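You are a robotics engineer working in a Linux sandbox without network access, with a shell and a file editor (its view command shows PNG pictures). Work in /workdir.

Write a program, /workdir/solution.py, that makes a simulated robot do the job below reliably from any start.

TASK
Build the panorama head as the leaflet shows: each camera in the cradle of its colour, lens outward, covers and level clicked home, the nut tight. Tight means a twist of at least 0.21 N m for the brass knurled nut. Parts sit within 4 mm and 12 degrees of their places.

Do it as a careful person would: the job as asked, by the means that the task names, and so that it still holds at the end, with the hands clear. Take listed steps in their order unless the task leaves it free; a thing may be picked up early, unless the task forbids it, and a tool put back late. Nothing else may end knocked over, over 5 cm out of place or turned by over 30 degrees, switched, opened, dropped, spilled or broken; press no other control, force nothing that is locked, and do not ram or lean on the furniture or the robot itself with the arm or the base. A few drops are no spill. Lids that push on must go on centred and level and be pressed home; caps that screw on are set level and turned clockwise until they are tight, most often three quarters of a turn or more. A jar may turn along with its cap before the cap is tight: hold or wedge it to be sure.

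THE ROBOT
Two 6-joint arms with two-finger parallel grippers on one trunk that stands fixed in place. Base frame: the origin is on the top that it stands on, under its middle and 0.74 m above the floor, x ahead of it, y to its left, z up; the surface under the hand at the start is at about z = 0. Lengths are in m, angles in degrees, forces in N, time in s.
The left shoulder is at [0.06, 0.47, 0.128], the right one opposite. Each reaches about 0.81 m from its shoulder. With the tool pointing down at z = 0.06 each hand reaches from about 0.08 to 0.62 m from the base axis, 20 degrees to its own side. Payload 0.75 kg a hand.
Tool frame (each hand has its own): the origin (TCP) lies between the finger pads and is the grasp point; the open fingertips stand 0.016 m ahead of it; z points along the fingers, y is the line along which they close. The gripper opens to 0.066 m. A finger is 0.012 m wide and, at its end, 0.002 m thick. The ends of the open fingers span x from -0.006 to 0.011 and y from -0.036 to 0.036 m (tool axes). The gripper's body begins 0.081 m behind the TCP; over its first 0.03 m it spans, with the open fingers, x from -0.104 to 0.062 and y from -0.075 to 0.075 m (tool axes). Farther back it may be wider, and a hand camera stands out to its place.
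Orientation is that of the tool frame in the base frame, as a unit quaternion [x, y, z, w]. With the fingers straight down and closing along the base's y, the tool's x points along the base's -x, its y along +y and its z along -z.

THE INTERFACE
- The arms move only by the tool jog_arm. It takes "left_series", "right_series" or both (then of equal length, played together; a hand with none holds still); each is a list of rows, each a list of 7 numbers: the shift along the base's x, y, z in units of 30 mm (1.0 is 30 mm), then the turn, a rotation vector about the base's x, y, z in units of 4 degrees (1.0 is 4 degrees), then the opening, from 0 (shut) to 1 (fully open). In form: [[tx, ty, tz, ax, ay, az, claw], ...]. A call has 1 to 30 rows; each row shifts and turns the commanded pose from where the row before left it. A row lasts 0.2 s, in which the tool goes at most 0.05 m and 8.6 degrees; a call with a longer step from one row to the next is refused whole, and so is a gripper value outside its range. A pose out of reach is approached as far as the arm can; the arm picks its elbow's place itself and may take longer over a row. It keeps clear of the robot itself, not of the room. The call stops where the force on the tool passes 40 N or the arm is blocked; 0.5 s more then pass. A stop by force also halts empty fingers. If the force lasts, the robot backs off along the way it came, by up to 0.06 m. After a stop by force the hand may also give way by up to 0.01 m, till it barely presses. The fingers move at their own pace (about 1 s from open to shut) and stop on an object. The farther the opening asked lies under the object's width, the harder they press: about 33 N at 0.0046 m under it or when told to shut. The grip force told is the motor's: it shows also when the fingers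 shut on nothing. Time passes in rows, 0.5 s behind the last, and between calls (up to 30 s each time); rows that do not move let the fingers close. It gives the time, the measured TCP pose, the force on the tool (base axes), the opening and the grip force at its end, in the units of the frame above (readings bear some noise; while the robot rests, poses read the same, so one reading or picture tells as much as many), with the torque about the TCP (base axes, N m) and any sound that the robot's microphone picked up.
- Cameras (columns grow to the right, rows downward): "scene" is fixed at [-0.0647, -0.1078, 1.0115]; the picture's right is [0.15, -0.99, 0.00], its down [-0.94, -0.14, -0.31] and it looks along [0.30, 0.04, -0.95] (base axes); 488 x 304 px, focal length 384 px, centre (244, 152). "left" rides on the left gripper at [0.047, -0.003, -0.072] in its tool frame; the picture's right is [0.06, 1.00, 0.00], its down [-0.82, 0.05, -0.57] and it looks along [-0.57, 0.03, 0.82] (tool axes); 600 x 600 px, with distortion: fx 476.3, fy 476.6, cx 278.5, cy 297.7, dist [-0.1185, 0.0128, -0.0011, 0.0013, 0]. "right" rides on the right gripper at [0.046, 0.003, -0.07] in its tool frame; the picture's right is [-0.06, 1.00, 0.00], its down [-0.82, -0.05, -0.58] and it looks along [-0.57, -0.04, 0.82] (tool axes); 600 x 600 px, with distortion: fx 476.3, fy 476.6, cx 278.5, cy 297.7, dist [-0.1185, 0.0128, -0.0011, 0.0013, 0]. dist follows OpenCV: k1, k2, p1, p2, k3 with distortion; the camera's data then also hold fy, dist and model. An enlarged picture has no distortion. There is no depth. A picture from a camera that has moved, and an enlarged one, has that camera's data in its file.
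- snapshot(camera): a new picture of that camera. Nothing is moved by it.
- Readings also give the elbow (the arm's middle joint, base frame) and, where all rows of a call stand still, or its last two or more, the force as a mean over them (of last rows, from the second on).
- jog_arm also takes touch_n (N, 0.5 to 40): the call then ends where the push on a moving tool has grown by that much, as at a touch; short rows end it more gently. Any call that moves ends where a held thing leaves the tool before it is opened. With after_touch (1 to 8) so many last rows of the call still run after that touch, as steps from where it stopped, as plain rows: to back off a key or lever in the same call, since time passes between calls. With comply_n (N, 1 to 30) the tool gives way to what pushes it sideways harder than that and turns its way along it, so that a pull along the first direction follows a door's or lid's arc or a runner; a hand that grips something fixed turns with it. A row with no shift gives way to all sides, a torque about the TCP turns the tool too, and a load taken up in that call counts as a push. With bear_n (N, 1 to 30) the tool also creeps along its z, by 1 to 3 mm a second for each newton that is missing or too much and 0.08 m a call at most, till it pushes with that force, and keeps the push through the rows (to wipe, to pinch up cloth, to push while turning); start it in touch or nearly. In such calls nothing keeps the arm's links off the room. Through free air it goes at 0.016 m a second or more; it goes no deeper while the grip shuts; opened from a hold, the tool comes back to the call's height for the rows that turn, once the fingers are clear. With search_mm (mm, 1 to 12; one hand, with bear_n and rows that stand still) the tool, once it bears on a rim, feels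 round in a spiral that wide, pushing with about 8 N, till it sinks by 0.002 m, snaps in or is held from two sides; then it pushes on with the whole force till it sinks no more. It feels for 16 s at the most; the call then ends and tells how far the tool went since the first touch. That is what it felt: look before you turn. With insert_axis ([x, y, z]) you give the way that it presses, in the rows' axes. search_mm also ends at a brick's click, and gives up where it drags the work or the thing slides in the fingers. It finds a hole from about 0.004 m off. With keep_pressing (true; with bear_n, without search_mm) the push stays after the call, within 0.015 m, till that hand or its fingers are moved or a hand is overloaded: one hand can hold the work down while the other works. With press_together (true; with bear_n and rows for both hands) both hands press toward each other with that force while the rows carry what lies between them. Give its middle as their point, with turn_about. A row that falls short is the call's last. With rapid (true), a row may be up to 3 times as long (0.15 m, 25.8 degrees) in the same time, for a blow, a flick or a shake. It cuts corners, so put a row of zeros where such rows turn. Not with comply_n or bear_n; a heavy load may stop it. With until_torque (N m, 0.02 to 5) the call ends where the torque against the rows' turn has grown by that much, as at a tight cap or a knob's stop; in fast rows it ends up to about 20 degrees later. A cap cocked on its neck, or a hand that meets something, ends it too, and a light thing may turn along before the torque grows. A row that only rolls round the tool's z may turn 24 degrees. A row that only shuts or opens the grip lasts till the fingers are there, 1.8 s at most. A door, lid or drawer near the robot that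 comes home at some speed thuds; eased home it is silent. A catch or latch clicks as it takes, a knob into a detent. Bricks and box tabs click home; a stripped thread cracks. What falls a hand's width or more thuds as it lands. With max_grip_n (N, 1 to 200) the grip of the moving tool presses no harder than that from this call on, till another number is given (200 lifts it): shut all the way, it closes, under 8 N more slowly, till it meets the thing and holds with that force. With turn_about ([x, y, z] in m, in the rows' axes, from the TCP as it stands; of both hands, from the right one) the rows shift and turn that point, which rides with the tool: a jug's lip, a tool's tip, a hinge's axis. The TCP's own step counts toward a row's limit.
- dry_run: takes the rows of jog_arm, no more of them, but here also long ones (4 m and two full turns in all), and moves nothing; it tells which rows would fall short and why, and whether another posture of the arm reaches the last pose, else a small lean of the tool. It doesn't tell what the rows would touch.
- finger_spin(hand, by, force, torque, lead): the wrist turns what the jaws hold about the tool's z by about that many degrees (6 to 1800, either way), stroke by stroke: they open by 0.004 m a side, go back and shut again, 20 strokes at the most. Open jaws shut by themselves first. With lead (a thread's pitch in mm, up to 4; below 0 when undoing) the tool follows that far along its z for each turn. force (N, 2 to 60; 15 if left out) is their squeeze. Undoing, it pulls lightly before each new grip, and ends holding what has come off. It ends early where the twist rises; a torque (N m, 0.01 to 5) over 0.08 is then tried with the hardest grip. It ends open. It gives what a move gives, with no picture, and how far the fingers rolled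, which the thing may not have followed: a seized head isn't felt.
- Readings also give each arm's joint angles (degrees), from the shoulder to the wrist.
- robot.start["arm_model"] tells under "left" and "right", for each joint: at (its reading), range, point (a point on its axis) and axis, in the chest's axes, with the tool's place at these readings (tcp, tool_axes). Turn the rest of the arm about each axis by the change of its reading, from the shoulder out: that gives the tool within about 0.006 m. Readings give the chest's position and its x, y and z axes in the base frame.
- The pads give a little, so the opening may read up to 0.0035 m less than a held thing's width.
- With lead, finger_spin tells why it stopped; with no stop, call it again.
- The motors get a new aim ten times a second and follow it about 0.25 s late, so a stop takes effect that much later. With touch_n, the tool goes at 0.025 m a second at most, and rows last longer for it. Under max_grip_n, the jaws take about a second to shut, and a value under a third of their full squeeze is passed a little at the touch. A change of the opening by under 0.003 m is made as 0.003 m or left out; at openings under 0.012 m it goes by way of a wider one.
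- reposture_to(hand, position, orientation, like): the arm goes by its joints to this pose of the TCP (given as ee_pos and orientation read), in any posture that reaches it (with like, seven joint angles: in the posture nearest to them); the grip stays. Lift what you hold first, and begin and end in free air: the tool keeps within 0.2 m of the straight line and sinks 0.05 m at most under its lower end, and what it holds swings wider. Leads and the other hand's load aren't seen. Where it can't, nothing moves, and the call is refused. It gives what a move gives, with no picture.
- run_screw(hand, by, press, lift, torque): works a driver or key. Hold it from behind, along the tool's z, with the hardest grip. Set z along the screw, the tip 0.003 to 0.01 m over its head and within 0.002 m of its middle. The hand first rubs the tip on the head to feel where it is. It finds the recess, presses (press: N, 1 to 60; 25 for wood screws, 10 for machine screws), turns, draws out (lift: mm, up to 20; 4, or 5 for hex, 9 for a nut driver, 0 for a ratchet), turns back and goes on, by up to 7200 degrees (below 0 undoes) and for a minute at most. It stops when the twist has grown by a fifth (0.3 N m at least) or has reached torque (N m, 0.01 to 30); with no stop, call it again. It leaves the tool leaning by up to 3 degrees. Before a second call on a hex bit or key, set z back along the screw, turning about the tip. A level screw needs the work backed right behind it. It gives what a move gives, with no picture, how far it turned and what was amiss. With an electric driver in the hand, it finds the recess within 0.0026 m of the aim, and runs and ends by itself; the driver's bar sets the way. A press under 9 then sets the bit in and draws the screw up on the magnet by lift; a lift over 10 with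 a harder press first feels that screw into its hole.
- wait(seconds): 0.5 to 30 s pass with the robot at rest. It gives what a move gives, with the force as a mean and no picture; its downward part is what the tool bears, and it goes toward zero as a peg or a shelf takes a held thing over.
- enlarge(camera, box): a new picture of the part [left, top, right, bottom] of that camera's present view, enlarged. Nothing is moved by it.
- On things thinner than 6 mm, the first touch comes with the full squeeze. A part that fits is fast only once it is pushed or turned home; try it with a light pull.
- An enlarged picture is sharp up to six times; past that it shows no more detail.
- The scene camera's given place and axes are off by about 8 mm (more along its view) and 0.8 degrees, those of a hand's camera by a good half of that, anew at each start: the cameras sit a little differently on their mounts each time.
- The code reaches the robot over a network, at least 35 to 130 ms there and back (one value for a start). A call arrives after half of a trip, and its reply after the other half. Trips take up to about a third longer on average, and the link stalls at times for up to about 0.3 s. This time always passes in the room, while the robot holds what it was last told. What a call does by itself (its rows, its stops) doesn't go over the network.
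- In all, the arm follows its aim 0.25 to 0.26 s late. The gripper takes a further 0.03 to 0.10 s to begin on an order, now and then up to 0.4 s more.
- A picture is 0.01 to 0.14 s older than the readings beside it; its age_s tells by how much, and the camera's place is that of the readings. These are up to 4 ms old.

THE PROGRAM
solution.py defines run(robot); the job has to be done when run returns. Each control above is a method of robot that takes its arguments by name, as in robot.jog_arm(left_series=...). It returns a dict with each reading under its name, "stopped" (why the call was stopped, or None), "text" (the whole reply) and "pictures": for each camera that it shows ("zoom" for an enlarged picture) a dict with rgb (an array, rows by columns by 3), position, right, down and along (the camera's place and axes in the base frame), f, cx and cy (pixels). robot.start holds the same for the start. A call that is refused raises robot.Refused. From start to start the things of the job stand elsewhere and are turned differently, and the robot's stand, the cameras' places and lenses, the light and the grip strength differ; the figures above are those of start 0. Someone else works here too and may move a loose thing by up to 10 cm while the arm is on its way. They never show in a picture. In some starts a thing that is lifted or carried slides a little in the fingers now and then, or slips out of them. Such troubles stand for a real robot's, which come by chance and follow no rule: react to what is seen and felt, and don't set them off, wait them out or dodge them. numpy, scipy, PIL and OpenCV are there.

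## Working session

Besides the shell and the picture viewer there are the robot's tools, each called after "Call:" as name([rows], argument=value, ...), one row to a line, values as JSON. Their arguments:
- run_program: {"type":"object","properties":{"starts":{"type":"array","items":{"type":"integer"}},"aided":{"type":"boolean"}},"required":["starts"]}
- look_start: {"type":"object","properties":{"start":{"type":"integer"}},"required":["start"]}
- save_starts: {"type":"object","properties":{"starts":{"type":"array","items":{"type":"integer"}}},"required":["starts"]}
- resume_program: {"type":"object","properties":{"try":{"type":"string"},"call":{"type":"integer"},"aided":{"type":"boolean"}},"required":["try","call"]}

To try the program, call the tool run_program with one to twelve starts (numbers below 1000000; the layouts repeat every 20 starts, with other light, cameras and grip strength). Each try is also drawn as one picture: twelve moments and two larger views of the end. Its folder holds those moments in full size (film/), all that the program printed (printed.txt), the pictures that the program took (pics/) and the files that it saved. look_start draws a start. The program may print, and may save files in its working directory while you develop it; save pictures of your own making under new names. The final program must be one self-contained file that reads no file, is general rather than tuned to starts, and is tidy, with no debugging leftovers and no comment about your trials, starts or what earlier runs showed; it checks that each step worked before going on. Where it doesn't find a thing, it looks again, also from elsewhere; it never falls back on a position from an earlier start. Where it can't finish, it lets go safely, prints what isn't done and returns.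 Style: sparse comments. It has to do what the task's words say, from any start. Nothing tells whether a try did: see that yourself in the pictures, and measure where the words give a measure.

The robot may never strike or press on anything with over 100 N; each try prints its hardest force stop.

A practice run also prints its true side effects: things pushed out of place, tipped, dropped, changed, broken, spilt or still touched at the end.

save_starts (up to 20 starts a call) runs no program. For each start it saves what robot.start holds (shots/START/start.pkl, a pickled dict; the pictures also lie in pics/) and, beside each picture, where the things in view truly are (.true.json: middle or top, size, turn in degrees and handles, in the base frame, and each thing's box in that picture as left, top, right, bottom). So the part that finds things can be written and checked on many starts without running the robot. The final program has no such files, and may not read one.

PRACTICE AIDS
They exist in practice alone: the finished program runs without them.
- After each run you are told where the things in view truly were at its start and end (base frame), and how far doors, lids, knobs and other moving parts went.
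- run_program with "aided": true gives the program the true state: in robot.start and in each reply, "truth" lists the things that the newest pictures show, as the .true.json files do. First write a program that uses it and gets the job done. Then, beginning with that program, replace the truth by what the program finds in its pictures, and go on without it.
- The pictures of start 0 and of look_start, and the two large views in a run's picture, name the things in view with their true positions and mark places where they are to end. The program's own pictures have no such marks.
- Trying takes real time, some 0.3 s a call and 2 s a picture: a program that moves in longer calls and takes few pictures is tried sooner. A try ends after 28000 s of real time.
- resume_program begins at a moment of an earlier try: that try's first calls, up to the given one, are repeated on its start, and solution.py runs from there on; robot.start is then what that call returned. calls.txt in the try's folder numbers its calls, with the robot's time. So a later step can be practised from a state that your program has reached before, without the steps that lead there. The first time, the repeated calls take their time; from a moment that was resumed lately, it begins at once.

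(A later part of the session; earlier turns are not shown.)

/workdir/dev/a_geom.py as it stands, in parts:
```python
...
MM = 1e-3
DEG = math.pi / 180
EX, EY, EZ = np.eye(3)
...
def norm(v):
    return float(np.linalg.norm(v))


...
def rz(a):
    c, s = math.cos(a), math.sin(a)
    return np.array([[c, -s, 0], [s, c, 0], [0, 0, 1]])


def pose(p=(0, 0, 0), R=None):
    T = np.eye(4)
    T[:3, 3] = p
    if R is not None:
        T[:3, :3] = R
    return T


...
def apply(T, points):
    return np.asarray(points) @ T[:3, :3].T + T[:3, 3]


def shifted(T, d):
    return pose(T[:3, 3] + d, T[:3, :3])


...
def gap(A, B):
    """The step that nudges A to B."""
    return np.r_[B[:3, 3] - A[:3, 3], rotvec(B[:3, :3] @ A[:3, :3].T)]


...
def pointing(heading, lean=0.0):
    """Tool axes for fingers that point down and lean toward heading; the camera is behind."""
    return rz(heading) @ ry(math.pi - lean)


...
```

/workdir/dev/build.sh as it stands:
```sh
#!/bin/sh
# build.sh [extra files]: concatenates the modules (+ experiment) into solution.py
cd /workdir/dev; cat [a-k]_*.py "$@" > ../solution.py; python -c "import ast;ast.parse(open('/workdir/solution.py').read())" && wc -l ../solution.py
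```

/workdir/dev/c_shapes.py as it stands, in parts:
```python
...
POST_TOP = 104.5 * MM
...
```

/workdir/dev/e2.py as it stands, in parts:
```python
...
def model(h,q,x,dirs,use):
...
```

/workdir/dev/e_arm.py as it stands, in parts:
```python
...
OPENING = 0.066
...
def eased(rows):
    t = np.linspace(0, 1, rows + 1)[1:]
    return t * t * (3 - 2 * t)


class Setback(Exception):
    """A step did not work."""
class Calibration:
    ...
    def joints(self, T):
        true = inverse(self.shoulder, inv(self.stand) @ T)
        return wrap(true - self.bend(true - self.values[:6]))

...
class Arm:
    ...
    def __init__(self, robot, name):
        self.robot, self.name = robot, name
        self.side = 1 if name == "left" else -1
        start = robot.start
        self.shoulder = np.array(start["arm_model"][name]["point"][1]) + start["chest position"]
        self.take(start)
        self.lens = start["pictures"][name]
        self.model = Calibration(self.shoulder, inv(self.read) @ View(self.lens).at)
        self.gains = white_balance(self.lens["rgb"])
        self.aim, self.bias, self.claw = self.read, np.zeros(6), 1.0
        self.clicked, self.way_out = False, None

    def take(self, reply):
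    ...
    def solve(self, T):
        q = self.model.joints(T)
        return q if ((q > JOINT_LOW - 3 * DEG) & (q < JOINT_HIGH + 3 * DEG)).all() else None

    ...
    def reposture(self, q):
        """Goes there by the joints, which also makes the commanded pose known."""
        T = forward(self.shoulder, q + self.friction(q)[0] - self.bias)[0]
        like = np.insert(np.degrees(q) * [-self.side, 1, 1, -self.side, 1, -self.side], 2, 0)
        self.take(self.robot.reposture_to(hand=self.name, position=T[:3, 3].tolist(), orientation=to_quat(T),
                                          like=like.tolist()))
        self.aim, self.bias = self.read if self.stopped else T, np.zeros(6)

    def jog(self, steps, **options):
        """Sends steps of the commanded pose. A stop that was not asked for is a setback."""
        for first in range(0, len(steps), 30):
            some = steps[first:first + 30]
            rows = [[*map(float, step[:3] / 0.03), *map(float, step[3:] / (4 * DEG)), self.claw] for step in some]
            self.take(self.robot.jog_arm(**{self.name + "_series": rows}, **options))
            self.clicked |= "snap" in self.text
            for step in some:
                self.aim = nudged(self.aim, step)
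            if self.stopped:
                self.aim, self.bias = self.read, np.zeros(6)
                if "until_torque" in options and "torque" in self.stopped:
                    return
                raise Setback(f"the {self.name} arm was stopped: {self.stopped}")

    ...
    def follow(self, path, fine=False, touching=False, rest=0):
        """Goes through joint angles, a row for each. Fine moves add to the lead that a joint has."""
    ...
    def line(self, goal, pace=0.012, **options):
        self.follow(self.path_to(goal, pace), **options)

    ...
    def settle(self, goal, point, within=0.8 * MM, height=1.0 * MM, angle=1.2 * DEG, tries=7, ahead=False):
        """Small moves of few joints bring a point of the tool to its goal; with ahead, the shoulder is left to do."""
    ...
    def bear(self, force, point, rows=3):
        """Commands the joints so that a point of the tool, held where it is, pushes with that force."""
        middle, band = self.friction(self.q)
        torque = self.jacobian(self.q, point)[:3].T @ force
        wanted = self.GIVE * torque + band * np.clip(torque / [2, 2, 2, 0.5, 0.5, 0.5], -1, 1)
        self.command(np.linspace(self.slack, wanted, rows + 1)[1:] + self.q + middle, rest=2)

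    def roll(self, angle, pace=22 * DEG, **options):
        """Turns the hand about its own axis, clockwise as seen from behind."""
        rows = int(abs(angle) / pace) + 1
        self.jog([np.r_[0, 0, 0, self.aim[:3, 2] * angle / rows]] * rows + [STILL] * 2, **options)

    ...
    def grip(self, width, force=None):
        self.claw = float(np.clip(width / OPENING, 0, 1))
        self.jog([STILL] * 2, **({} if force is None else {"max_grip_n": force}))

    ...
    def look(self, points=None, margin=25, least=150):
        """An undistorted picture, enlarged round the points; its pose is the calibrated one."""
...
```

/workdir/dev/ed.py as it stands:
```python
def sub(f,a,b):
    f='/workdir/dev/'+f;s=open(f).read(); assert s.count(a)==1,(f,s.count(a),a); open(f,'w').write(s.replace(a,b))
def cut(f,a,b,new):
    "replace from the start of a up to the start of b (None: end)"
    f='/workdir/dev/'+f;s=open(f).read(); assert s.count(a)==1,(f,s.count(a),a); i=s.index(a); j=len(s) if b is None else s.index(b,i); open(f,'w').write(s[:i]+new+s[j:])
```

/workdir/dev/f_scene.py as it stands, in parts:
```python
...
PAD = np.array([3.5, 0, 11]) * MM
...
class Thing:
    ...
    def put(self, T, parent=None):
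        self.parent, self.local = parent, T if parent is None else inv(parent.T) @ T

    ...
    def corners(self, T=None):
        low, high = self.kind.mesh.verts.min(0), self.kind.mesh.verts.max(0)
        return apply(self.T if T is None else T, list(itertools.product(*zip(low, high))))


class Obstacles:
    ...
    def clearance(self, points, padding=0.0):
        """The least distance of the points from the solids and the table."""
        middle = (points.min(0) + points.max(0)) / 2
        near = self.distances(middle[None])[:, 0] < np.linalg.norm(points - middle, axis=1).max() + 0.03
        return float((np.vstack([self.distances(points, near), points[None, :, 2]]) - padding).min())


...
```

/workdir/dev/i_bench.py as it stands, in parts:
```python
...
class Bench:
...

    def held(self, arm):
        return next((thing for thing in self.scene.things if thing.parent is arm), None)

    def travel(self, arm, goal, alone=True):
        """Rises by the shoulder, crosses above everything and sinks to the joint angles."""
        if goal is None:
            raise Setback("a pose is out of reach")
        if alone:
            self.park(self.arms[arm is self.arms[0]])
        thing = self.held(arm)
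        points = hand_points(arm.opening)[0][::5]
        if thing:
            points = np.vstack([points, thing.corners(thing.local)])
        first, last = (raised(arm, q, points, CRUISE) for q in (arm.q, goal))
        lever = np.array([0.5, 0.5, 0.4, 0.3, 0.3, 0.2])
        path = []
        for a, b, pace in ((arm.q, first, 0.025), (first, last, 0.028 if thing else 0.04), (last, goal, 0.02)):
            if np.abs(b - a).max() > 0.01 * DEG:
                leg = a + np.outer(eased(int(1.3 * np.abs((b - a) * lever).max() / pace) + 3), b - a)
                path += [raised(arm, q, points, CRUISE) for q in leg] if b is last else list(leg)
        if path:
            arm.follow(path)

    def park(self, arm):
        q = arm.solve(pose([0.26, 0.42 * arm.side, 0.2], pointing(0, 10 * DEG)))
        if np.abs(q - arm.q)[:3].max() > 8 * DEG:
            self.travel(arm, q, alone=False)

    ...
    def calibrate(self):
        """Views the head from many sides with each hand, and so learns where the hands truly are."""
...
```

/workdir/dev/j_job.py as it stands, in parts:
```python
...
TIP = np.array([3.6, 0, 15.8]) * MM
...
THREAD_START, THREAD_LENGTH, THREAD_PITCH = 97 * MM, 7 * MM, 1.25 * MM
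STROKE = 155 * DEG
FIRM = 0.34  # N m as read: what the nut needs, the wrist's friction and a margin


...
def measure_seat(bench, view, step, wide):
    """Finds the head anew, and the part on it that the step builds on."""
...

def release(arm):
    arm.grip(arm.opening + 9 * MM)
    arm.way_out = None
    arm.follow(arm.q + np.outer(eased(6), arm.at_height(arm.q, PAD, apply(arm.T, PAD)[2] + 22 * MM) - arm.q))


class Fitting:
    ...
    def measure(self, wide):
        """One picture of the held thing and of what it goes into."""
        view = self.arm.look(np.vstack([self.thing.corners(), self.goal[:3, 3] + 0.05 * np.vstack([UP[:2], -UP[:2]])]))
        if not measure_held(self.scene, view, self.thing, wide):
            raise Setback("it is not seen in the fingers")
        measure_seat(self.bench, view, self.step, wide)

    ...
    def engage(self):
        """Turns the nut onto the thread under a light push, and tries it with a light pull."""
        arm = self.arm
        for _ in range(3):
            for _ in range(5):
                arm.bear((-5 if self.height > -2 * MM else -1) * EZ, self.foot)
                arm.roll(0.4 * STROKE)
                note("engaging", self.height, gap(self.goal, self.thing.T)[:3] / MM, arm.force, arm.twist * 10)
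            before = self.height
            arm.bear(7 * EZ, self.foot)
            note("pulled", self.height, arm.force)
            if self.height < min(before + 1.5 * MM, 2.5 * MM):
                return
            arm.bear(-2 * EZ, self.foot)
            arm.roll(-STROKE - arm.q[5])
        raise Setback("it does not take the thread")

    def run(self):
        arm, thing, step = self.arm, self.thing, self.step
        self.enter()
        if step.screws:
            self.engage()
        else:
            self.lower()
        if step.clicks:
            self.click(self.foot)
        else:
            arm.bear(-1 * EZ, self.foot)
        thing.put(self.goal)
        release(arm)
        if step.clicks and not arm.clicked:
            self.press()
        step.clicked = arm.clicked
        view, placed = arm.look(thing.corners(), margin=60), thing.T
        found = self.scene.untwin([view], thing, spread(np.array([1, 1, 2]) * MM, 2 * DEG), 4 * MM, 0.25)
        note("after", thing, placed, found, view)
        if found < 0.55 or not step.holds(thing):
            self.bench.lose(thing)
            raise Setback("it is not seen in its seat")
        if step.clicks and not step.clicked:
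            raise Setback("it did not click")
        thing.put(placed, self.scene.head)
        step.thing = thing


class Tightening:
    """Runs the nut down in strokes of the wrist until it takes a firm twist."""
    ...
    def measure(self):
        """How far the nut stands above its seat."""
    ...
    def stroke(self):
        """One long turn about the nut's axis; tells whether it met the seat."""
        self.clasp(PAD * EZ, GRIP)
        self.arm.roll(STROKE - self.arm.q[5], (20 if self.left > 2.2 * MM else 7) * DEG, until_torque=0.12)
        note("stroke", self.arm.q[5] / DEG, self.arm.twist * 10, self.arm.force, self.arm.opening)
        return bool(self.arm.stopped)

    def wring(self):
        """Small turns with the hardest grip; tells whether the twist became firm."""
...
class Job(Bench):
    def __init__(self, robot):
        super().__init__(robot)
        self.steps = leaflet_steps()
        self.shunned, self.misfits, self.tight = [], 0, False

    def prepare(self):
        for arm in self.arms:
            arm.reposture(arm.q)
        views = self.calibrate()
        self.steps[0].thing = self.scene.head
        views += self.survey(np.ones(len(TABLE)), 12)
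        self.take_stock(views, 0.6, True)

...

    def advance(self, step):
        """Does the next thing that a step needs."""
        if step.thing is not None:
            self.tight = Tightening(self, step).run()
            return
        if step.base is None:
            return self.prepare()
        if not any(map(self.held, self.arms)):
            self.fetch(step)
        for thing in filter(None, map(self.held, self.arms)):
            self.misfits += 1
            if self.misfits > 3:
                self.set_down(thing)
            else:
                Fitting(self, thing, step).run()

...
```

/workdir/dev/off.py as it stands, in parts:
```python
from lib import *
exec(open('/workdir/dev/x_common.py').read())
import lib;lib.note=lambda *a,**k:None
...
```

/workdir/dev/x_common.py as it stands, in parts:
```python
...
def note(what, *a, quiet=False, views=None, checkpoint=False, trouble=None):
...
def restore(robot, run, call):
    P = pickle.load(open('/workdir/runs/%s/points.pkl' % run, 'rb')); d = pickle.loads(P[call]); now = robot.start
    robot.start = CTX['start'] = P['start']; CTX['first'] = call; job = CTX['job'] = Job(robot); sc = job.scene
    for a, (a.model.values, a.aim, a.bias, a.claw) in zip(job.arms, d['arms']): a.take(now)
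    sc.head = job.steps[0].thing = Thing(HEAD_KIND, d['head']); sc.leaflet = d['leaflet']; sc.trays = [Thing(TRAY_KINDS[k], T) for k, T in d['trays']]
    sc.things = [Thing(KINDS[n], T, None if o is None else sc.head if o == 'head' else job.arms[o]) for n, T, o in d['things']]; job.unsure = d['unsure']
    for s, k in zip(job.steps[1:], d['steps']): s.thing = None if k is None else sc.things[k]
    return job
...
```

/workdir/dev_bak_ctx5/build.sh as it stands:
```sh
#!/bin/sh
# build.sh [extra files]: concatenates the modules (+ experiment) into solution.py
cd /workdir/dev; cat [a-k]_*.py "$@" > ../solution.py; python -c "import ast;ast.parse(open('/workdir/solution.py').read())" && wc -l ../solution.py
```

```bash
cd /workdir/dev; python - <<'E'
from ed import *
f='e_arm.py'
sub(f,"        self.clicked, self.way_out = False, None\n","        self.clicked, self.way_out, self.adrift = False, None, True\n")
sub(f,"        self.aim, self.bias = self.read if self.stopped else T, np.zeros(6)\n","        self.aim, self.bias, self.adrift = self.read if self.stopped else T, np.zeros(6), bool(self.stopped)\n")
sub(f,"                self.aim, self.bias = self.read, np.zeros(6)\n","                self.aim, self.bias, self.adrift = self.read, np.zeros(6), True\n")
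f='i_bench.py'
sub(f,"""        path = []
        for a, b, pace""","""        path = []
        if arm.adrift:
            arm.follow(arm.q + np.outer(eased(10), first - arm.q))
            arm.reposture(first)
        for a, b, pace""")
f='j_job.py'
sub(f,"""        for arm in self.arms:
            arm.reposture(arm.q)
        views = self.calibrate()""","""        views = self.calibrate()""")
cut(f,"    def run(self):\n        arm = self.arm\n        arm.claw = 44","        release(arm)\n        if not firm",'''    def approach(self):
        self.arm.claw = 44 * MM / OPENING
        self.bench.travel(self.arm, self.arm.model.joints(self.grasp(PAD * EZ, 22 * MM)))
        self.left = self.measure()

    def run(self):
        arm = self.arm
        self.approach()
        seated = self.left < 0.5 * MM
        for _ in range(16):
            firm = seated and self.wring()
            seated = not seated and self.stroke()
            self.left = max(0.0, self.left - THREAD_PITCH * (arm.q[5] + STROKE) / (2 * math.pi))
            arm.grip(44 * MM)
            if firm:
                break
            if seated:
                self.approach()
            else:
                arm.roll(-STROKE - arm.q[5])
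                self.left = (self.left + self.measure()) / 2
''')
sub(f,"(20 if self.left > 2.2 * MM else 7) * DEG","(20 if self.left > 1.8 * MM else 5) * DEG")
sub(f,'''    def advance(self, step):''','''    def draw_near(self, step, reach):
        """Slides the head by its post toward the nearer arm, if it stands farther off than that."""
        scene, head = self.scene, self.scene.head
        arm = min(self.arms, key=lambda arm: norm((head.middle - arm.shoulder)[:2]))
        out = (head.middle - arm.shoulder) * [1, 1, 0]
        if norm(out) < reach or self.held(arm):
            return
        obstacles = scene.obstacles([head] + [thing for thing in scene.things if thing.parent is head])
        ways = [rz(way * DEG) @ EX for way in range(0, 360, 10)]
        rim = head.middle * [1, 1, 0] + 87 * MM * np.array(ways) + 9 * MM * EZ
        room = min(5 * MM, obstacles.clearance(rim) - 0.5 * MM)
        shifts = [length * MM * way for way in ways for length in range(10, 71, 5) if length <= self.leeway / MM]
        shifts = [shift for shift in shifts if min(obstacles.clearance(rim + t * shift) for t in (0.3, 0.6, 1)) > room]
        shift = min(shifts, key=lambda shift: max(norm(out + shift), EASY_REACH) + 0.1 * norm(shift), default=None)
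        if shift is None or norm(out + shift) > norm(out) - 6 * MM:
            return

        def grasp(above):
            turns = [pointing(math.atan2(out[1], out[0]), lean * DEG) for lean in range(0, 50, 2)]
            tools = [pose(apply(head.T, [0, 0, POST_TOP - 10 * MM + above]) - R @ TIP, R) for R in turns]
            return next((T for T in tools if arm.model.joints(shifted(T, [0, 0, 30 * MM - above]))[2] > 44 * DEG), tools[-1])

        arm.claw = 36 * MM / OPENING
        self.travel(arm, arm.solve(grasp(30 * MM)))
        measure_seat(self, arm.look(head.corners()), self.steps[1], 5 * MM)
        arm.line(grasp(2 * MM), 0.008)
        arm.settle(grasp(0), TIP, 1.2 * MM, 2 * MM, 3 * DEG)
        arm.grip(0, 200)
        note("post", arm.opening, shift / MM, gap(grasp(0), arm.T))
        if not 4 * MM < arm.opening < 12 * MM:
            raise Setback("the fingers did not close on the post")
        before = apply(arm.T, TIP)
        self.leeway -= norm(shift)
        arm.line(shifted(arm.T, 1.1 * shift), 0.003, touching=True, rest=2)
        head.put(shifted(head.T, (apply(arm.T, TIP) - before) * [1, 1, 0]))
        note("drawn", (apply(arm.T, TIP) - before) / MM, arm.force, arm.opening)
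        release(arm)
        measure_seat(self, arm.look(head.corners()), self.steps[1], 5 * MM)

    def advance(self, step):''')
sub(f,'''        if step.thing is not None:
            self.tight = Tightening(self, step).run()
            return
        if step.base is None:
            return self.prepare()
''','''        if step.thing is not None:
            self.tight = Tightening(self, step).run()
            return
        if step.base is None:
            return self.prepare()
        self.draw_near(step, EASY_REACH + (10 if step.screws else 55) * MM)
''')
sub(f,"self.shunned, self.misfits, self.tight = [], 0, False","self.shunned, self.misfits, self.leeway, self.tight = [], 0, 38 * MM, False")
sub(f,"STROKE = 155 * DEG\n","STROKE = 155 * DEG\nEASY_REACH = 0.543\n")
sub('x_common.py',"a.take(now)","a.take(now); a.adrift = False")
E
cat > y.py <<'E'
RESUME = ('023_start8', 480)
def hook(job):
    global EASY_REACH
    job.leeway = 0.07; EASY_REACH = 0.52
E
sh build.sh x_common.py y.py
```

```text
2509 ../solution.py
```

Call:
resume_program(try="023_start8", call=480, aided=true)

```text
start 8: the program ran to its end; ended at 1229 s after 140 calls; force stops 0; side effects: none; picture: runs/026_start8/film.png
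truly, at the start (base frame, m): round steel head middle [0.411, -0.006, 0.052], turned 86.0 degrees; red mini camera middle [0.291, 0.262, 0.026], turned 127.0 degrees; yellow power cell middle [0.22, 0.162, 0.017], turned 119.0 degrees; green mini camera middle [0.39, 0.292, 0.026], turned 92.0 degrees; yellow power cell middle [0.448, 0.116, 0.017], turned 179.0 degrees; blue mini camera middle [0.471, 0.246, 0.026], turned 119.0 degrees; yellow power cell middle [0.397, 0.222, 0.021], turned -61.0 degrees; silver spacer tube middle [0.333, -0.155, 0.033], turned 12.0 degrees; orange three-armed clamp middle [0.453, -0.251, 0.013], turned 155.0 degrees; black cell cover middle [0.276, -0.169, 0.011], turned -90.0 degrees; black cell cover middle [0.143, -0.2, 0.007], turned -14.0 degrees; black cell cover middle [0.168, -0.303, 0.007], turned 137.0 degrees; brass knurled nut middle [0.317, -0.319, 0.012], turned 57.0 degrees; white bubble level middle [0.348, -0.249, 0.015], turned 43.0 degrees; green clamp parts tray middle [0.368, -0.235, 0.005], turned -90.0 degrees; green camera tray middle [0.368, 0.235, 0.007], turned -90.0 degrees
truly, at the end (base frame, m): round steel head middle [0.37, -0.045, 0.052], turned 67.0 degrees; red mini camera middle [0.421, -0.067, 0.036], turned 67.0 degrees; green mini camera middle [0.364, 0.009, 0.036], turned -173.0 degrees; blue mini camera middle [0.327, -0.078, 0.036], turned -53.0 degrees; silver spacer tube middle [0.37, -0.045, 0.043], turned -15.0 degrees; orange three-armed clamp middle [0.369, -0.034, 0.081], turned -173.0 degrees; black cell cover middle [0.365, 0.006, 0.065], turned 7.0 degrees; black cell cover middle [0.33, -0.077, 0.065], turned -53.0 degrees; black cell cover middle [0.419, -0.066,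 0.065], turned 67.0 degrees; brass knurled nut middle [0.37, -0.045, 0.098], turned 100.0 degrees; white bubble level middle [0.423, -0.006, 0.025], turned 53.0 degrees; towel middle [0.351, 0.515, 0.029], its own corners [[0.446, 0.472, 0.005], [0.413, 0.564, 0.001], [0.267, 0.523, 0.001], [0.308, 0.459, 0.001]], 29% lying open; teal t-shirt middle [0.357, -0.556, 0.032], its own corners (two of the hem, then the upper outer ends) [[0.343, -0.471, 0.002], [0.361, -0.548, 0.001], [0.259, -0.604, 0.001], [0.431, -0.499, 0.001]], the middle of its top edge [0.329, -0.646, 0.002], 21% lying open; green clamp parts tray middle [0.367, -0.238, 0.005], turned -90.0 degrees; green camera tray middle [0.368, 0.235, 0.007], turned -90.0 degrees
The panorama head is built.
```

```bash
cd /workdir; d=$(ls -d runs/* | tail -1); echo $d; grep -v " base #\|twins\|approach" $d/notes.txt | cut -c1-130 | head -100
```

```text
runs/026_start8
 480 STEP the nut 1 t=0 cpu=0
 482 head #0 head found 0.76/123 [ 2.1  0.6 -0.3  0.1  0.  -0.4]
 484 post 7.3mm [-56.3 -32.5   0. ] [-0.1 -0.5 -1.  -0.1  0.3 -0.3]
 486 drawn [-42.6 -41.8   0.8] [22.2 15.2 -0.3] 7.1mm
 489 head #1 head found 0.31/119 [  2.    2.3  -0.3  -0.   -0.  -14.7]
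 489 TROUBLE Setback('the head is not where it was')
 489 STEP the nut 2 t=978 cpu=2
 499 stock 3 0.60 #2..4
 499 shows head 0.16 [0. 0. 0. 0. 0. 0.]
 499 shows head 0.79 [ 0. -0. -0. -0. -0. -0.]
 499 stock taken True
 499 PLAN the nut right 8.2mm False 0.92 30.0mm
 502 inspect #5 nut found 0.94/0 [ 0.6 -3.6  0.9  0.1 -0.7 -0. ]
 508 settled 0.49 [ 0.4 -0.4  0.   0.1  0.4  0.2] [ 1.1 -0.3  3.1]
 509 grip 29.1mm 30.0mm
 513 in hand #6 nut found 0.88/144 [ 0.3  0.4 -0.6 -0.  -0.6 -0. ]
 513 head #7 head found 0.75/81 [-0.2 -0.2  0.1 -0.   0.1 -0.1]
 515 in hand #9 nut found 0.89/141 [ 0.1  0.   0.1  0.1 -0.3 -0. ]
 515 head #10 head found 0.59/81 [ 0.1 -0.1  0.1 -0.   0.  -0. ]
 523 aimed 0.43 17.2mm [   0.1    0.4   17.2    1.8    1.2 -129.7]
 524 entered 6.7mm [   0.5    1.3    6.7    1.1    1.  -129.8] [-3.8 -5.8  1.2]
 526 engaging 1.1mm [ 1.5 -0.4  1.1] [-1.3  0.8 -1.3] 0.72
 528 engaging 0.8mm [ 0.6 -1.3  0.8] [-3.  -0.3  3.9] -17.4mm
 530 engaging 0.6mm [-0.9 -0.8  0.6] [0.5 4.5 7.9] 0.39
 532 engaging 0.5mm [-1.2  0.7  0.5] [-5.3 -3.1  2.9] 0.60
 534 engaging 0.2mm [-0.1  1.5  0.2] [ 1.2  5.5 12.8] -11.5mm
 535 pulled 0.1mm [ -1.3   3.2 -12.6]
 539 after #12 nut found 0.93/0 [-0.1  0.2  0.3 -0.5  0.2  0. ]
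 539 STEP the nut 3 t=1068 cpu=7
 543 head #13 head found 0.82/135 [-0.2 -0.3 -0.  -0.   0.   0.1]
 543 nut #15 nut found 0.89/158 [-0.  -0.1  0.2 -0.2  0.7 -0. ]
 552 regrip 0.55 [-0.2 -0.4 -0.1  0.3  0.6 -0.1] 28.6mm 7.0mm
 553 stroke 154.58 0.34 [ 1.8  1.1 -1.5] 28.6mm
 556 head #16 head found 0.79/113 [ 0.3  0.3 -0.2 -0.   0.1  0. ]
 556 nut #18 nut found 0.92/148 [ 0.  -0.  -0.  -0.2  0.4 -0. ]
 561 regrip 0.82 [-0.2 -0.4 -0.3  0.3  0.5  0.2] 29.2mm 5.9mm
 562 stroke 154.68 0.44 [-2.1 -2.9  3.7] 29.1mm
 565 head #19 head found 0.73/114 [-0.2 -0.  -0.1 -0.   0.1  0. ]
 565 nut #21 nut found 0.92/145 [ 0.  -0.   0.1 -0.4  0.4  0. ]
 568 regrip 0.80 [-0.1  0.  -1.7 -0.2  0.2  0.1] 29.2mm 4.9mm
 569 stroke 154.50 0.25 [-2.9 -4.   0.2] 29.2mm
 572 head #22 head found 0.75/112 [ 0.1 -0.   0.  -0.   0.   0. ]
 572 nut #24 nut found 0.91/147 [-0.  -0.  -0.  -0.5  0.3  0. ]
 575 regrip 0.78 [ 1.5  1.  -0.2  0.3 -0.1  0.1] 28.6mm 3.8mm
 576 stroke 154.62 0.55 [-0.8 -0.6 -7.9] 28.6mm
 579 head #25 head found 0.83/117 [-0.1  0.2  0.  -0.   0.   0. ]
 579 nut #27 nut found 0.92/146 [-0.   0.   0.  -0.4  0.4  0. ]
 584 regrip 0.99 [-0.1 -0.1 -2.2 -0.5  0.3 -0. ] 29.1mm 2.7mm
 585 stroke 154.33 0.32 [-0.9 -2.   2.8] 28.9mm
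 588 head #28 head found 0.77/112 [-0.2 -0.2  0.1 -0.   0.   0. ]
 588 nut #30 nut found 0.95/142 [ 0.  -0.  -0.  -0.3  0.4  0. ]
 591 regrip 0.63 [ 0.4  0.1  0.5 -0.2  0.3  0.1] 29.2mm 1.6mm
 594 stroke 154.61 0.47 [-0.5 -1.3 -4.5] 29.2mm
 597 head #31 head found 0.78/122 [-0.   0.1  0.  -0.   0.   0. ]
 597 nut #33 nut found 0.89/148 [-0.  -0.   0.  -0.3  0.5  0. ]
 601 regrip 0.95 [ 0.4  0.  -1.2  0.1  0.2  0. ] 28.9mm 0.6mm
 602   ~ stopped in row 14 (right hand): the torque grew by the amount asked; the commanded pose is now the measured one
 602 stroke -91.04 -1.01 [-0.8 -0.2 -0.6] 28.9mm
 607 head #34 head found 0.81/135 [ 0.1 -0.1  0.1 -0.  -0.   0. ]
 607 nut #36 nut found 0.85/157 [-0.1 -0.   0.2 -0.3  0.6  0. ]
 609 regrip 0.98 [-0.3 -0.3 -2.1 -0.2  0.2 -0.1] 28.2mm 0.6mm
 610 firm -153.83 2.46 28.2mm
 611 firm -152.89 2.86 28.2mm
 612 firm -152.05 2.69 28.2mm
 613 firm -151.25 3.27 28.2mm
 614 firm -150.27 3.58 28.2mm
 618 head #37 head found 0.81/129 [ 0.2  0.1 -0.1 -0.  -0.  -0. ]
 618 nut #39 nut found 0.88/163 [-0.   0.   0.1 -0.2  0.7  0. ]
 620 END 
```

```bash
cd /workdir/dev; python - <<'E'
from ed import *
f='j_job.py'
cut(f,"    def draw_near(self, step, reach):","    def advance(self, step):",'''    def plan_slide(self, arm):
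        """A free shift of the head that brings its post within the arm's easy reach, and near the other's."""
        head = self.scene.head
        obstacles = self.scene.obstacles([head] + [thing for thing in self.scene.things if thing.parent is head])
        ways = np.array([rz(way * DEG) @ EX for way in range(0, 360, 10)])
        rim = head.middle * [1, 1, 0] + 87 * MM * ways + 9 * MM * EZ
        room = min(8 * MM, obstacles.clearance(rim) - 0.5 * MM)

        def cost(shift):
            near, far = (norm((head.middle + shift - one.shoulder)[:2]) for one in (arm, self.other(arm)))
            return max(near, EASY_REACH) + 0.2 * far + 0.1 * norm(shift)
        longest = max(46 * MM, norm((head.middle - arm.shoulder)[:2]) - EASY_REACH + 10 * MM)
        shifts = [length * way for way in ways for length in np.arange(10 * MM, longest, 5 * MM)]
        return next((shift for shift in sorted(shifts, key=cost) if cost(shift) < cost(0) - 6 * MM
                     and min(obstacles.clearance(rim + t * shift) for t in (0.25, 0.5, 0.75, 1)) > room), None)

    def draw_near(self, reach):
        """Slides the head closer by its post, if it stands farther than that from both arms."""
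        head, tube = self.scene.head, self.steps[1]
        arm = min(self.arms, key=lambda arm: norm((head.middle - arm.shoulder)[:2]))
        out = (head.middle - arm.shoulder)[:2]
        shift = None if norm(out) < reach or any(map(self.held, self.arms)) else self.plan_slide(arm)
        if shift is None:
            return
        bare = all(thing.parent is None and norm((thing.middle - head.middle)[:2]) > 0.09 for thing in self.scene.things)
        height = 45 * MM if bare else POST_TOP - 10 * MM
        turns = [pointing(math.atan2(out[1], out[0]), lean * DEG) for lean in range(0, 50, 2)]
        R = next((R for R in turns if arm.model.joints(pose(head.middle + 0.07 * EZ - R @ TIP, R))[2] > 44 * DEG), turns[-1])

        def grasp(z):
            return pose(apply(head.T, [0, 0, z]) - R @ TIP, R)

        arm.claw = 44 * MM / OPENING
        self.travel(arm, arm.solve(grasp(POST_TOP + 20 * MM)))
        measure_seat(self, arm.look(head.corners()), tube, 5 * MM)
        arm.line(grasp(height + 2 * MM), 0.008)
        arm.settle(grasp(height), TIP, 1.2 * MM, 2 * MM, 3 * DEG)
        arm.grip(0, 200)
        note("post", arm.opening, shift / MM, gap(grasp(height), arm.T))
        if not 4 * MM < arm.opening < 17 * MM:
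            raise Setback("the fingers did not close on the post")
        start, before = head.T, apply(arm.T, TIP)
        for share in np.minimum(np.arange(1, norm(shift) / (4 * MM) + 3) * 4 * MM / norm(shift), 1):
            miss = np.clip(before + share * shift - apply(arm.T, TIP), -7 * MM, 7 * MM)
            arm.jog([np.r_[0.4 * miss, 0, 0, 0]] * 2)
            head.put(shifted(start, (apply(arm.T, TIP) - before) * [1, 1, 0]))
            note("drawn", (apply(arm.T, TIP) - before) / MM, arm.force, arm.opening)
            if norm(arm.force) > 32:
                break
        arm.bear(0 * EZ, TIP)
        arm.grip(44 * MM)
        arm.line(grasp(POST_TOP + 20 * MM), 0.008)
        measure_seat(self, arm.look(head.corners()), tube, 5 * MM)

''')
sub(f,"        self.draw_near(step, EASY_REACH + (10 if step.screws else 55) * MM)\n","        self.draw_near(EASY_REACH + (13 if step.screws or step is self.steps[1] else 55) * MM)\n")
sub(f,"self.shunned, self.misfits, self.leeway, self.tight = [], 0, 38 * MM, False","self.shunned, self.misfits, self.tight = [], 0, False")
sub(f,"seated = self.left < 0.5 * MM","seated = self.left < 0.8 * MM")
sub(f,"""            for _ in range(5):
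                arm.bear((-5 if self.height > -2 * MM else -1) * EZ, self.foot)
                arm.roll(0.4 * STROKE)
""","""            for end in np.linspace(-95, 170, 5) * DEG:
                arm.bear((-5 if self.height > -2 * MM else -1) * EZ, self.foot)
                arm.roll(end - arm.q[5])
""")
sub(f,"""            arm.bear(-2 * EZ, self.foot)
            arm.roll(-STROKE - arm.q[5])
""","""            arm.bear(-2 * EZ, self.foot)
            arm.roll(-170 * DEG - arm.q[5])
""")
f='i_bench.py'
sub(f,"            self.park(self.arms[arm is self.arms[0]])\n","            self.park(self.other(arm))\n")
sub(f,"    def held(self, arm):","    def other(self, arm):\n        return self.arms[arm is self.arms[0]]\n\n    def held(self, arm):")
E
cat > last.sh <<'E'
#!/bin/sh
# last.sh RUNPREFIX : short digest of each run
for d in /workdir/runs/$1*; do echo "== $d: $(grep -c STEP $d/notes.txt) steps, $(grep STEP $d/notes.txt | tail -1 | sed 's/.* t=/t=/')"; grep "TROUBLE\|stopped\|Error\|END\| post " $d/notes.txt | grep -v "torque grew" | cut -c1-150 | head -${2:-14}; done
E
sh build.sh x_common.py
```

```text
2523 ../solution.py
```

Call:
run_program(starts=[8,2,14,0], aided=true)

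```text
start 8: the program ran to its end; ended at 1185 s after 610 calls; force stops 0; side effects: none; picture: runs/027_start8/film.png
truly, at the start (base frame, m): round steel head middle [0.411, -0.006, 0.052], turned 86.0 degrees; red mini camera middle [0.291, 0.262, 0.026], turned 127.0 degrees; yellow power cell middle [0.22, 0.162, 0.017], turned 119.0 degrees; green mini camera middle [0.39, 0.292, 0.026], turned 92.0 degrees; yellow power cell middle [0.448, 0.116, 0.017], turned 179.0 degrees; blue mini camera middle [0.471, 0.246, 0.026], turned 119.0 degrees; yellow power cell middle [0.397, 0.222, 0.021], turned -61.0 degrees; silver spacer tube middle [0.333, -0.155, 0.033], turned 12.0 degrees; orange three-armed clamp middle [0.453, -0.251, 0.013], turned 155.0 degrees; black cell cover middle [0.276, -0.169, 0.011], turned -90.0 degrees; black cell cover middle [0.143, -0.2, 0.007], turned -14.0 degrees; black cell cover middle [0.168, -0.303, 0.007], turned 137.0 degrees; brass knurled nut middle [0.317, -0.319, 0.012], turned 57.0 degrees; white bubble level middle [0.348, -0.249, 0.015], turned 43.0 degrees; green clamp parts tray middle [0.368, -0.235, 0.005], turned -90.0 degrees; green camera tray middle [0.368, 0.235, 0.007], turned -90.0 degrees
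truly, at the end (base frame, m): round steel head middle [0.365, -0.019, 0.052], turned 77.0 degrees; red mini camera middle [0.418, -0.031, 0.036], turned 77.0 degrees; green mini camera middle [0.349, 0.033, 0.036], turned -163.0 degrees; yellow power cell middle [0.35, 0.03, 0.05], turned -163.0 degrees; blue mini camera middle [0.327, -0.06, 0.036], turned -43.0 degrees; yellow power cell middle [0.415, -0.03, 0.05], turned 77.0 degrees; silver spacer tube middle [0.364, -0.019, 0.043], turned 8.0 degrees; orange three-armed clamp middle [0.361, -0.007, 0.081], turned -164.0 degrees; black cell cover middle [0.415, -0.03, 0.065], turned 78.0 degrees; black cell cover middle [0.329, -0.058, 0.065], turned -43.0 degrees; black cell cover middle [0.35, 0.03, 0.065], turned 17.0 degrees; brass knurled nut middle [0.365, -0.019, 0.098], turned 128.0 degrees; white bubble level middle [0.41, 0.029, 0.025], turned 137.0 degrees; towel middle [0.351, 0.515, 0.029], its own corners [[0.446, 0.472, 0.005], [0.413, 0.564, 0.001], [0.267, 0.523, 0.001], [0.308, 0.459, 0.001]], 29% lying open; teal t-shirt middle [0.357, -0.556, 0.032], its own corners (two of the hem, then the upper outer ends) [[0.343, -0.471, 0.002], [0.361, -0.548, 0.001], [0.259, -0.604, 0.001], [0.431, -0.499, 0.001]], the middle of its top edge [0.329, -0.646, 0.002], 21% lying open; green clamp parts tray middle [0.368, -0.235, 0.005], turned -90.0 degrees
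The panorama head is built.

start 2: the program ran to its end; ended at 1079 s after 577 calls; force stops 0; side effects: none; picture: runs/027_start2/film.png
truly, at the start (base frame, m): round steel head middle [0.368, 0.0, 0.052], turned -90.0 degrees; red mini camera middle [0.282, 0.198, 0.026], turned 77.0 degrees; yellow power cell middle [0.345, 0.163, 0.021], turned 42.0 degrees; green mini camera middle [0.401, 0.244, 0.026], turned -23.0 degrees; yellow power cell middle [0.278, 0.324, 0.021], turned 4.0 degrees; blue mini camera middle [0.467, 0.263, 0.026], turned -92.0 degrees; yellow power cell middle [0.414, 0.304, 0.021], turned -80.0 degrees; silver spacer tube middle [0.338, -0.169, 0.033], turned -90.0 degrees; orange three-armed clamp middle [0.445, -0.193, 0.013], turned 7.0 degrees; black cell cover middle [0.291, -0.164, 0.011], turned 51.0 degrees; black cell cover middle [0.148, -0.245, 0.007], turned -146.0 degrees; black cell cover middle [0.075, -0.316, 0.007], turned -56.0 degrees; brass knurled nut middle [0.391, -0.324, 0.012], turned -169.0 degrees; white bubble level middle [0.369, -0.279, 0.015], turned -67.0 degrees; green camera tray middle [0.385, 0.224, 0.007], turned -93.0 degrees; green clamp parts tray middle [0.368, -0.235, 0.005], turned -90.0 degrees
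truly, at the end (base frame, m): round steel head middle [0.333, 0.01, 0.052], turned -97.0 degrees; red mini camera middle [0.278, 0.018, 0.036], turned -98.0 degrees; yellow power cell middle [0.363, 0.052, 0.05], turned -38.0 degrees; green mini camera middle [0.354, -0.04, 0.036], turned 22.0 degrees; yellow power cell middle [0.353, -0.038, 0.05], turned 23.0 degrees; blue mini camera middle [0.365, 0.054, 0.036], turned 142.0 degrees; yellow power cell middle [0.281, 0.018, 0.05], turned -98.0 degrees; silver spacer tube middle [0.333, 0.009, 0.043], turned -21.0 degrees; orange three-armed clamp middle [0.34, 0.019, 0.081], turned 143.0 degrees; black cell cover middle [0.353, -0.037, 0.065], turned 22.0 degrees; black cell cover middle [0.364, 0.052, 0.065], turned 142.0 degrees; black cell cover middle [0.281, 0.017, 0.065], turned -99.0 degrees; brass knurled nut middle [0.333, 0.01, 0.098], turned 36.0 degrees; white bubble level middle [0.293, -0.043, 0.025], turned -7.0 degrees; towel middle [0.351, 0.515, 0.029], its own corners [[0.446, 0.472, 0.005], [0.413, 0.565, 0.001], [0.267, 0.523, 0.001], [0.308, 0.459, 0.001]], 29% lying open; teal t-shirt middle [0.358, -0.556, 0.032], its own corners (two of the hem, then the upper outer ends) [[0.343, -0.47, 0.002], [0.361, -0.548, 0.001], [0.259, -0.604, 0.001], [0.431, -0.499, 0.001]], the middle of its top edge [0.33, -0.646, 0.002], 21% lying open
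The panorama head is built.

start 14: the program ran to its end; ended at 1105 s after 589 calls; force stops 0; side effects: none; picture: runs/027_start14/film.png
truly, at the start (base frame, m): round steel head middle [0.368, -0.05, 0.052], turned -90.0 degrees; red mini camera middle [0.251, 0.258, 0.026], turned -124.0 degrees; yellow power cell middle [0.273, 0.175, 0.021], turned -154.0 degrees; green mini camera middle [0.371, 0.212, 0.026], turned 74.0 degrees; yellow power cell middle [0.387, 0.292, 0.021], turned 10.0 degrees; blue mini camera middle [0.462, 0.205, 0.026], turned 80.0 degrees; yellow power cell middle [0.329, 0.155, 0.021], turned 14.0 degrees; silver spacer tube middle [0.276, -0.225, 0.033], turned -62.0 degrees; orange three-armed clamp middle [0.434, -0.285, 0.013], turned -90.0 degrees; black cell cover middle [0.347, -0.278, 0.011], turned -64.0 degrees; black cell cover middle [0.259, -0.29, 0.011], turned 58.0 degrees; black cell cover middle [0.137, -0.285, 0.007], turned 149.0 degrees; brass knurled nut middle [0.338, -0.351, 0.012], turned -90.0 degrees; white bubble level middle [0.429, -0.428, 0.011], turned -180.0 degrees; green camera tray middle [0.358, 0.2, 0.007], turned -89.0 degrees; green clamp parts tray middle [0.368, -0.285, 0.005], turned -90.0 degrees
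truly, at the end (base frame, m): round steel head middle [0.368, -0.05, 0.052], turned -90.0 degrees; red mini camera middle [0.314, -0.05, 0.036], turned -90.0 degrees; yellow power cell middle [0.392, -0.095, 0.05], turned 30.0 degrees; green mini camera middle [0.395, -0.097, 0.036], turned 30.0 degrees; yellow power cell middle [0.317, -0.051, 0.05], turned -90.0 degrees; blue mini camera middle [0.396, -0.003, 0.036], turned 150.0 degrees; yellow power cell middle [0.394, -0.006, 0.05], turned 150.0 degrees; silver spacer tube middle [0.368, -0.051, 0.043], turned -38.0 degrees; orange three-armed clamp middle [0.356, -0.049, 0.081], turned -90.0 degrees; black cell cover middle [0.394, -0.006, 0.065], turned -30.0 degrees; black cell cover middle [0.317, -0.05, 0.065], turned 90.0 degrees; black cell cover middle [0.393, -0.095, 0.065], turned -149.0 degrees; brass knurled nut middle [0.368, -0.05, 0.098], turned 63.0 degrees; white bubble level middle [0.335, -0.107, 0.025], turned 34.0 degrees; towel middle [0.351, 0.465, 0.029], its own corners [[0.446, 0.422, 0.005], [0.413, 0.515, 0.001], [0.267, 0.473, 0.001], [0.308, 0.409, 0.001]], 29% lying open; green clamp parts tray middle [0.368, -0.285, 0.005], turned -90.0 degrees
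The panorama head is built.

start 0: the program ran to its end; ended at 1073 s after 556 calls; force stops 0; side effects: none; picture: runs/027_start0/film.png
truly, at the start (base frame, m): round steel head middle [0.318, -0.05, 0.052], turned -90.0 degrees; red mini camera middle [0.23, 0.255, 0.026], turned -147.0 degrees; yellow power cell middle [0.363, 0.132, 0.021], turned 60.0 degrees; green mini camera middle [0.252, 0.177, 0.026], turned 15.0 degrees; yellow power cell middle [0.422, 0.051, 0.006], turned 16.0 degrees; blue mini camera middle [0.409, 0.252, 0.026], turned -6.0 degrees; yellow power cell middle [0.437, 0.122, 0.021], turned -90.0 degrees; silver spacer tube middle [0.365, -0.192, 0.033], turned -92.0 degrees; orange three-armed clamp middle [0.375, -0.278, 0.013], turned -88.0 degrees; black cell cover middle [0.203, -0.207, 0.011], turned 4.0 degrees; black cell cover middle [0.133, -0.241, 0.007], turned -102.0 degrees; black cell cover middle [0.19, -0.273, 0.011], turned 100.0 degrees; brass knurled nut middle [0.326, -0.407, 0.008], turned -33.0 degrees; white bubble level middle [0.257, -0.274, 0.015], turned -142.0 degrees; green clamp parts tray middle [0.309, -0.279, 0.005], turned -88.0 degrees; green camera tray middle [0.318, 0.185, 0.007], turned -90.0 degrees
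truly, at the end (base frame, m): round steel head middle [0.319, -0.052, 0.052], turned -92.0 degrees; red mini camera middle [0.263, -0.052, 0.036], turned -92.0 degrees; yellow power cell middle [0.342, -0.098, 0.05], turned 28.0 degrees; green mini camera middle [0.344, -0.1, 0.036], turned 28.0 degrees; yellow power cell middle [0.266, -0.052, 0.05], turned 89.0 degrees; blue mini camera middle [0.346, -0.006, 0.036], turned 148.0 degrees; yellow power cell middle [0.344, -0.008, 0.05], turned 148.0 degrees; silver spacer tube middle [0.318, -0.053, 0.043], turned -21.0 degrees; orange three-armed clamp middle [0.306, -0.052, 0.081], turned -91.0 degrees; black cell cover middle [0.343, -0.098, 0.065], turned 29.0 degrees; black cell cover middle [0.345, -0.008, 0.065], turned -32.0 degrees; black cell cover middle [0.266, -0.052, 0.065], turned 89.0 degrees; brass knurled nut middle [0.319, -0.052, 0.098], turned 113.0 degrees; white bubble level middle [0.284, -0.109, 0.025], turned -129.0 degrees; towel middle [0.301, 0.465, 0.029], its own corners [[0.396, 0.422, 0.005], [0.363, 0.515, 0.001], [0.217, 0.473, 0.001], [0.258, 0.409, 0.001]], 29% lying open; green clamp parts tray middle [0.309, -0.279, 0.005], turned -88.0 degrees
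The panorama head is built.
```

```bash
cd /workdir; sh dev/last.sh 027; grep -h "post \|drawn" runs/027_start8/notes.txt | cut -c1-110
```

```text
== /workdir/runs/027_start0: 17 steps, t=902 cpu=84
 556 END 
== /workdir/runs/027_start14: 18 steps, t=963 cpu=88
 589 END 
== /workdir/runs/027_start2: 16 steps, t=907 cpu=63
  70 post 13.1mm [-44.3   7.8   0. ] [ 0.6  0.8  0.4 -0.1  0.6  0.6]
 460 TROUBLE Setback('it does not take the thread')
 577 END 
== /workdir/runs/027_start8: 20 steps, t=1037 cpu=70
  77 post 13.1mm [-47.  -17.1   0. ] [-0.  -0.7 -0.9 -0.4  0.   0.3]
 144 TROUBLE Setback('the head is not where it was')
 158 TROUBLE Setback('the head is not where it was')
 172 TROUBLE Setback('the head is not where it was')
 455 TROUBLE Setback('it is not seen in the fingers')
 610 END 
  77 post 13.1mm [-47.  -17.1   0. ] [-0.  -0.7 -0.9 -0.4  0.   0.3]
  78 drawn [0. 0. 0.] [4.  3.2 6.2] 13.1mm
  79 drawn [ 0.1 -0.  -0.1] [13.2 12.5  6.4] 13.1mm
  80 drawn [-1.9 -2.8 -0.3] [17.9 19.3  3.7] 12.9mm
  81 drawn [-5.3 -6.9 -0.7] [19.1 18.   3.8] 12.9mm
  82 drawn [-8.1 -9.5 -0.8] [20.4 16.   3.6] 12.9mm
  83 drawn [-10.3 -11.4  -0.9] [20.5 15.4  2.1] 12.9mm
  84 drawn [-12.3 -12.8  -1. ] [20.7 12.3  2.8] 12.9mm
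  85 drawn [-14.9 -14.4  -1.2] [20.5  8.4  1.4] 12.9mm
  86 drawn [-17.6 -15.1  -1.4] [21.6  7.2  2.1] 12.9mm
  87 drawn [-21.5 -16.   -1.4] [21.8  5.3  2. ] 12.9mm
  88 drawn [-26.4 -16.1  -1.4] [21.2  5.  -0.1] 13.1mm
  89 drawn [-33.2 -15.7  -1.8] [20.3  4.6  0.3] 13.1mm
  90 drawn [-41.3 -16.1  -2.2] [20.7  6.   1.1] 13.1mm
  91 drawn [-46.6 -16.4  -2. ] [21.1  5.8 -0.8] 13.1mm
  92 drawn [-48.8 -16.9  -2.3] [18.1  5.5 -3.5] 12.9mm
```

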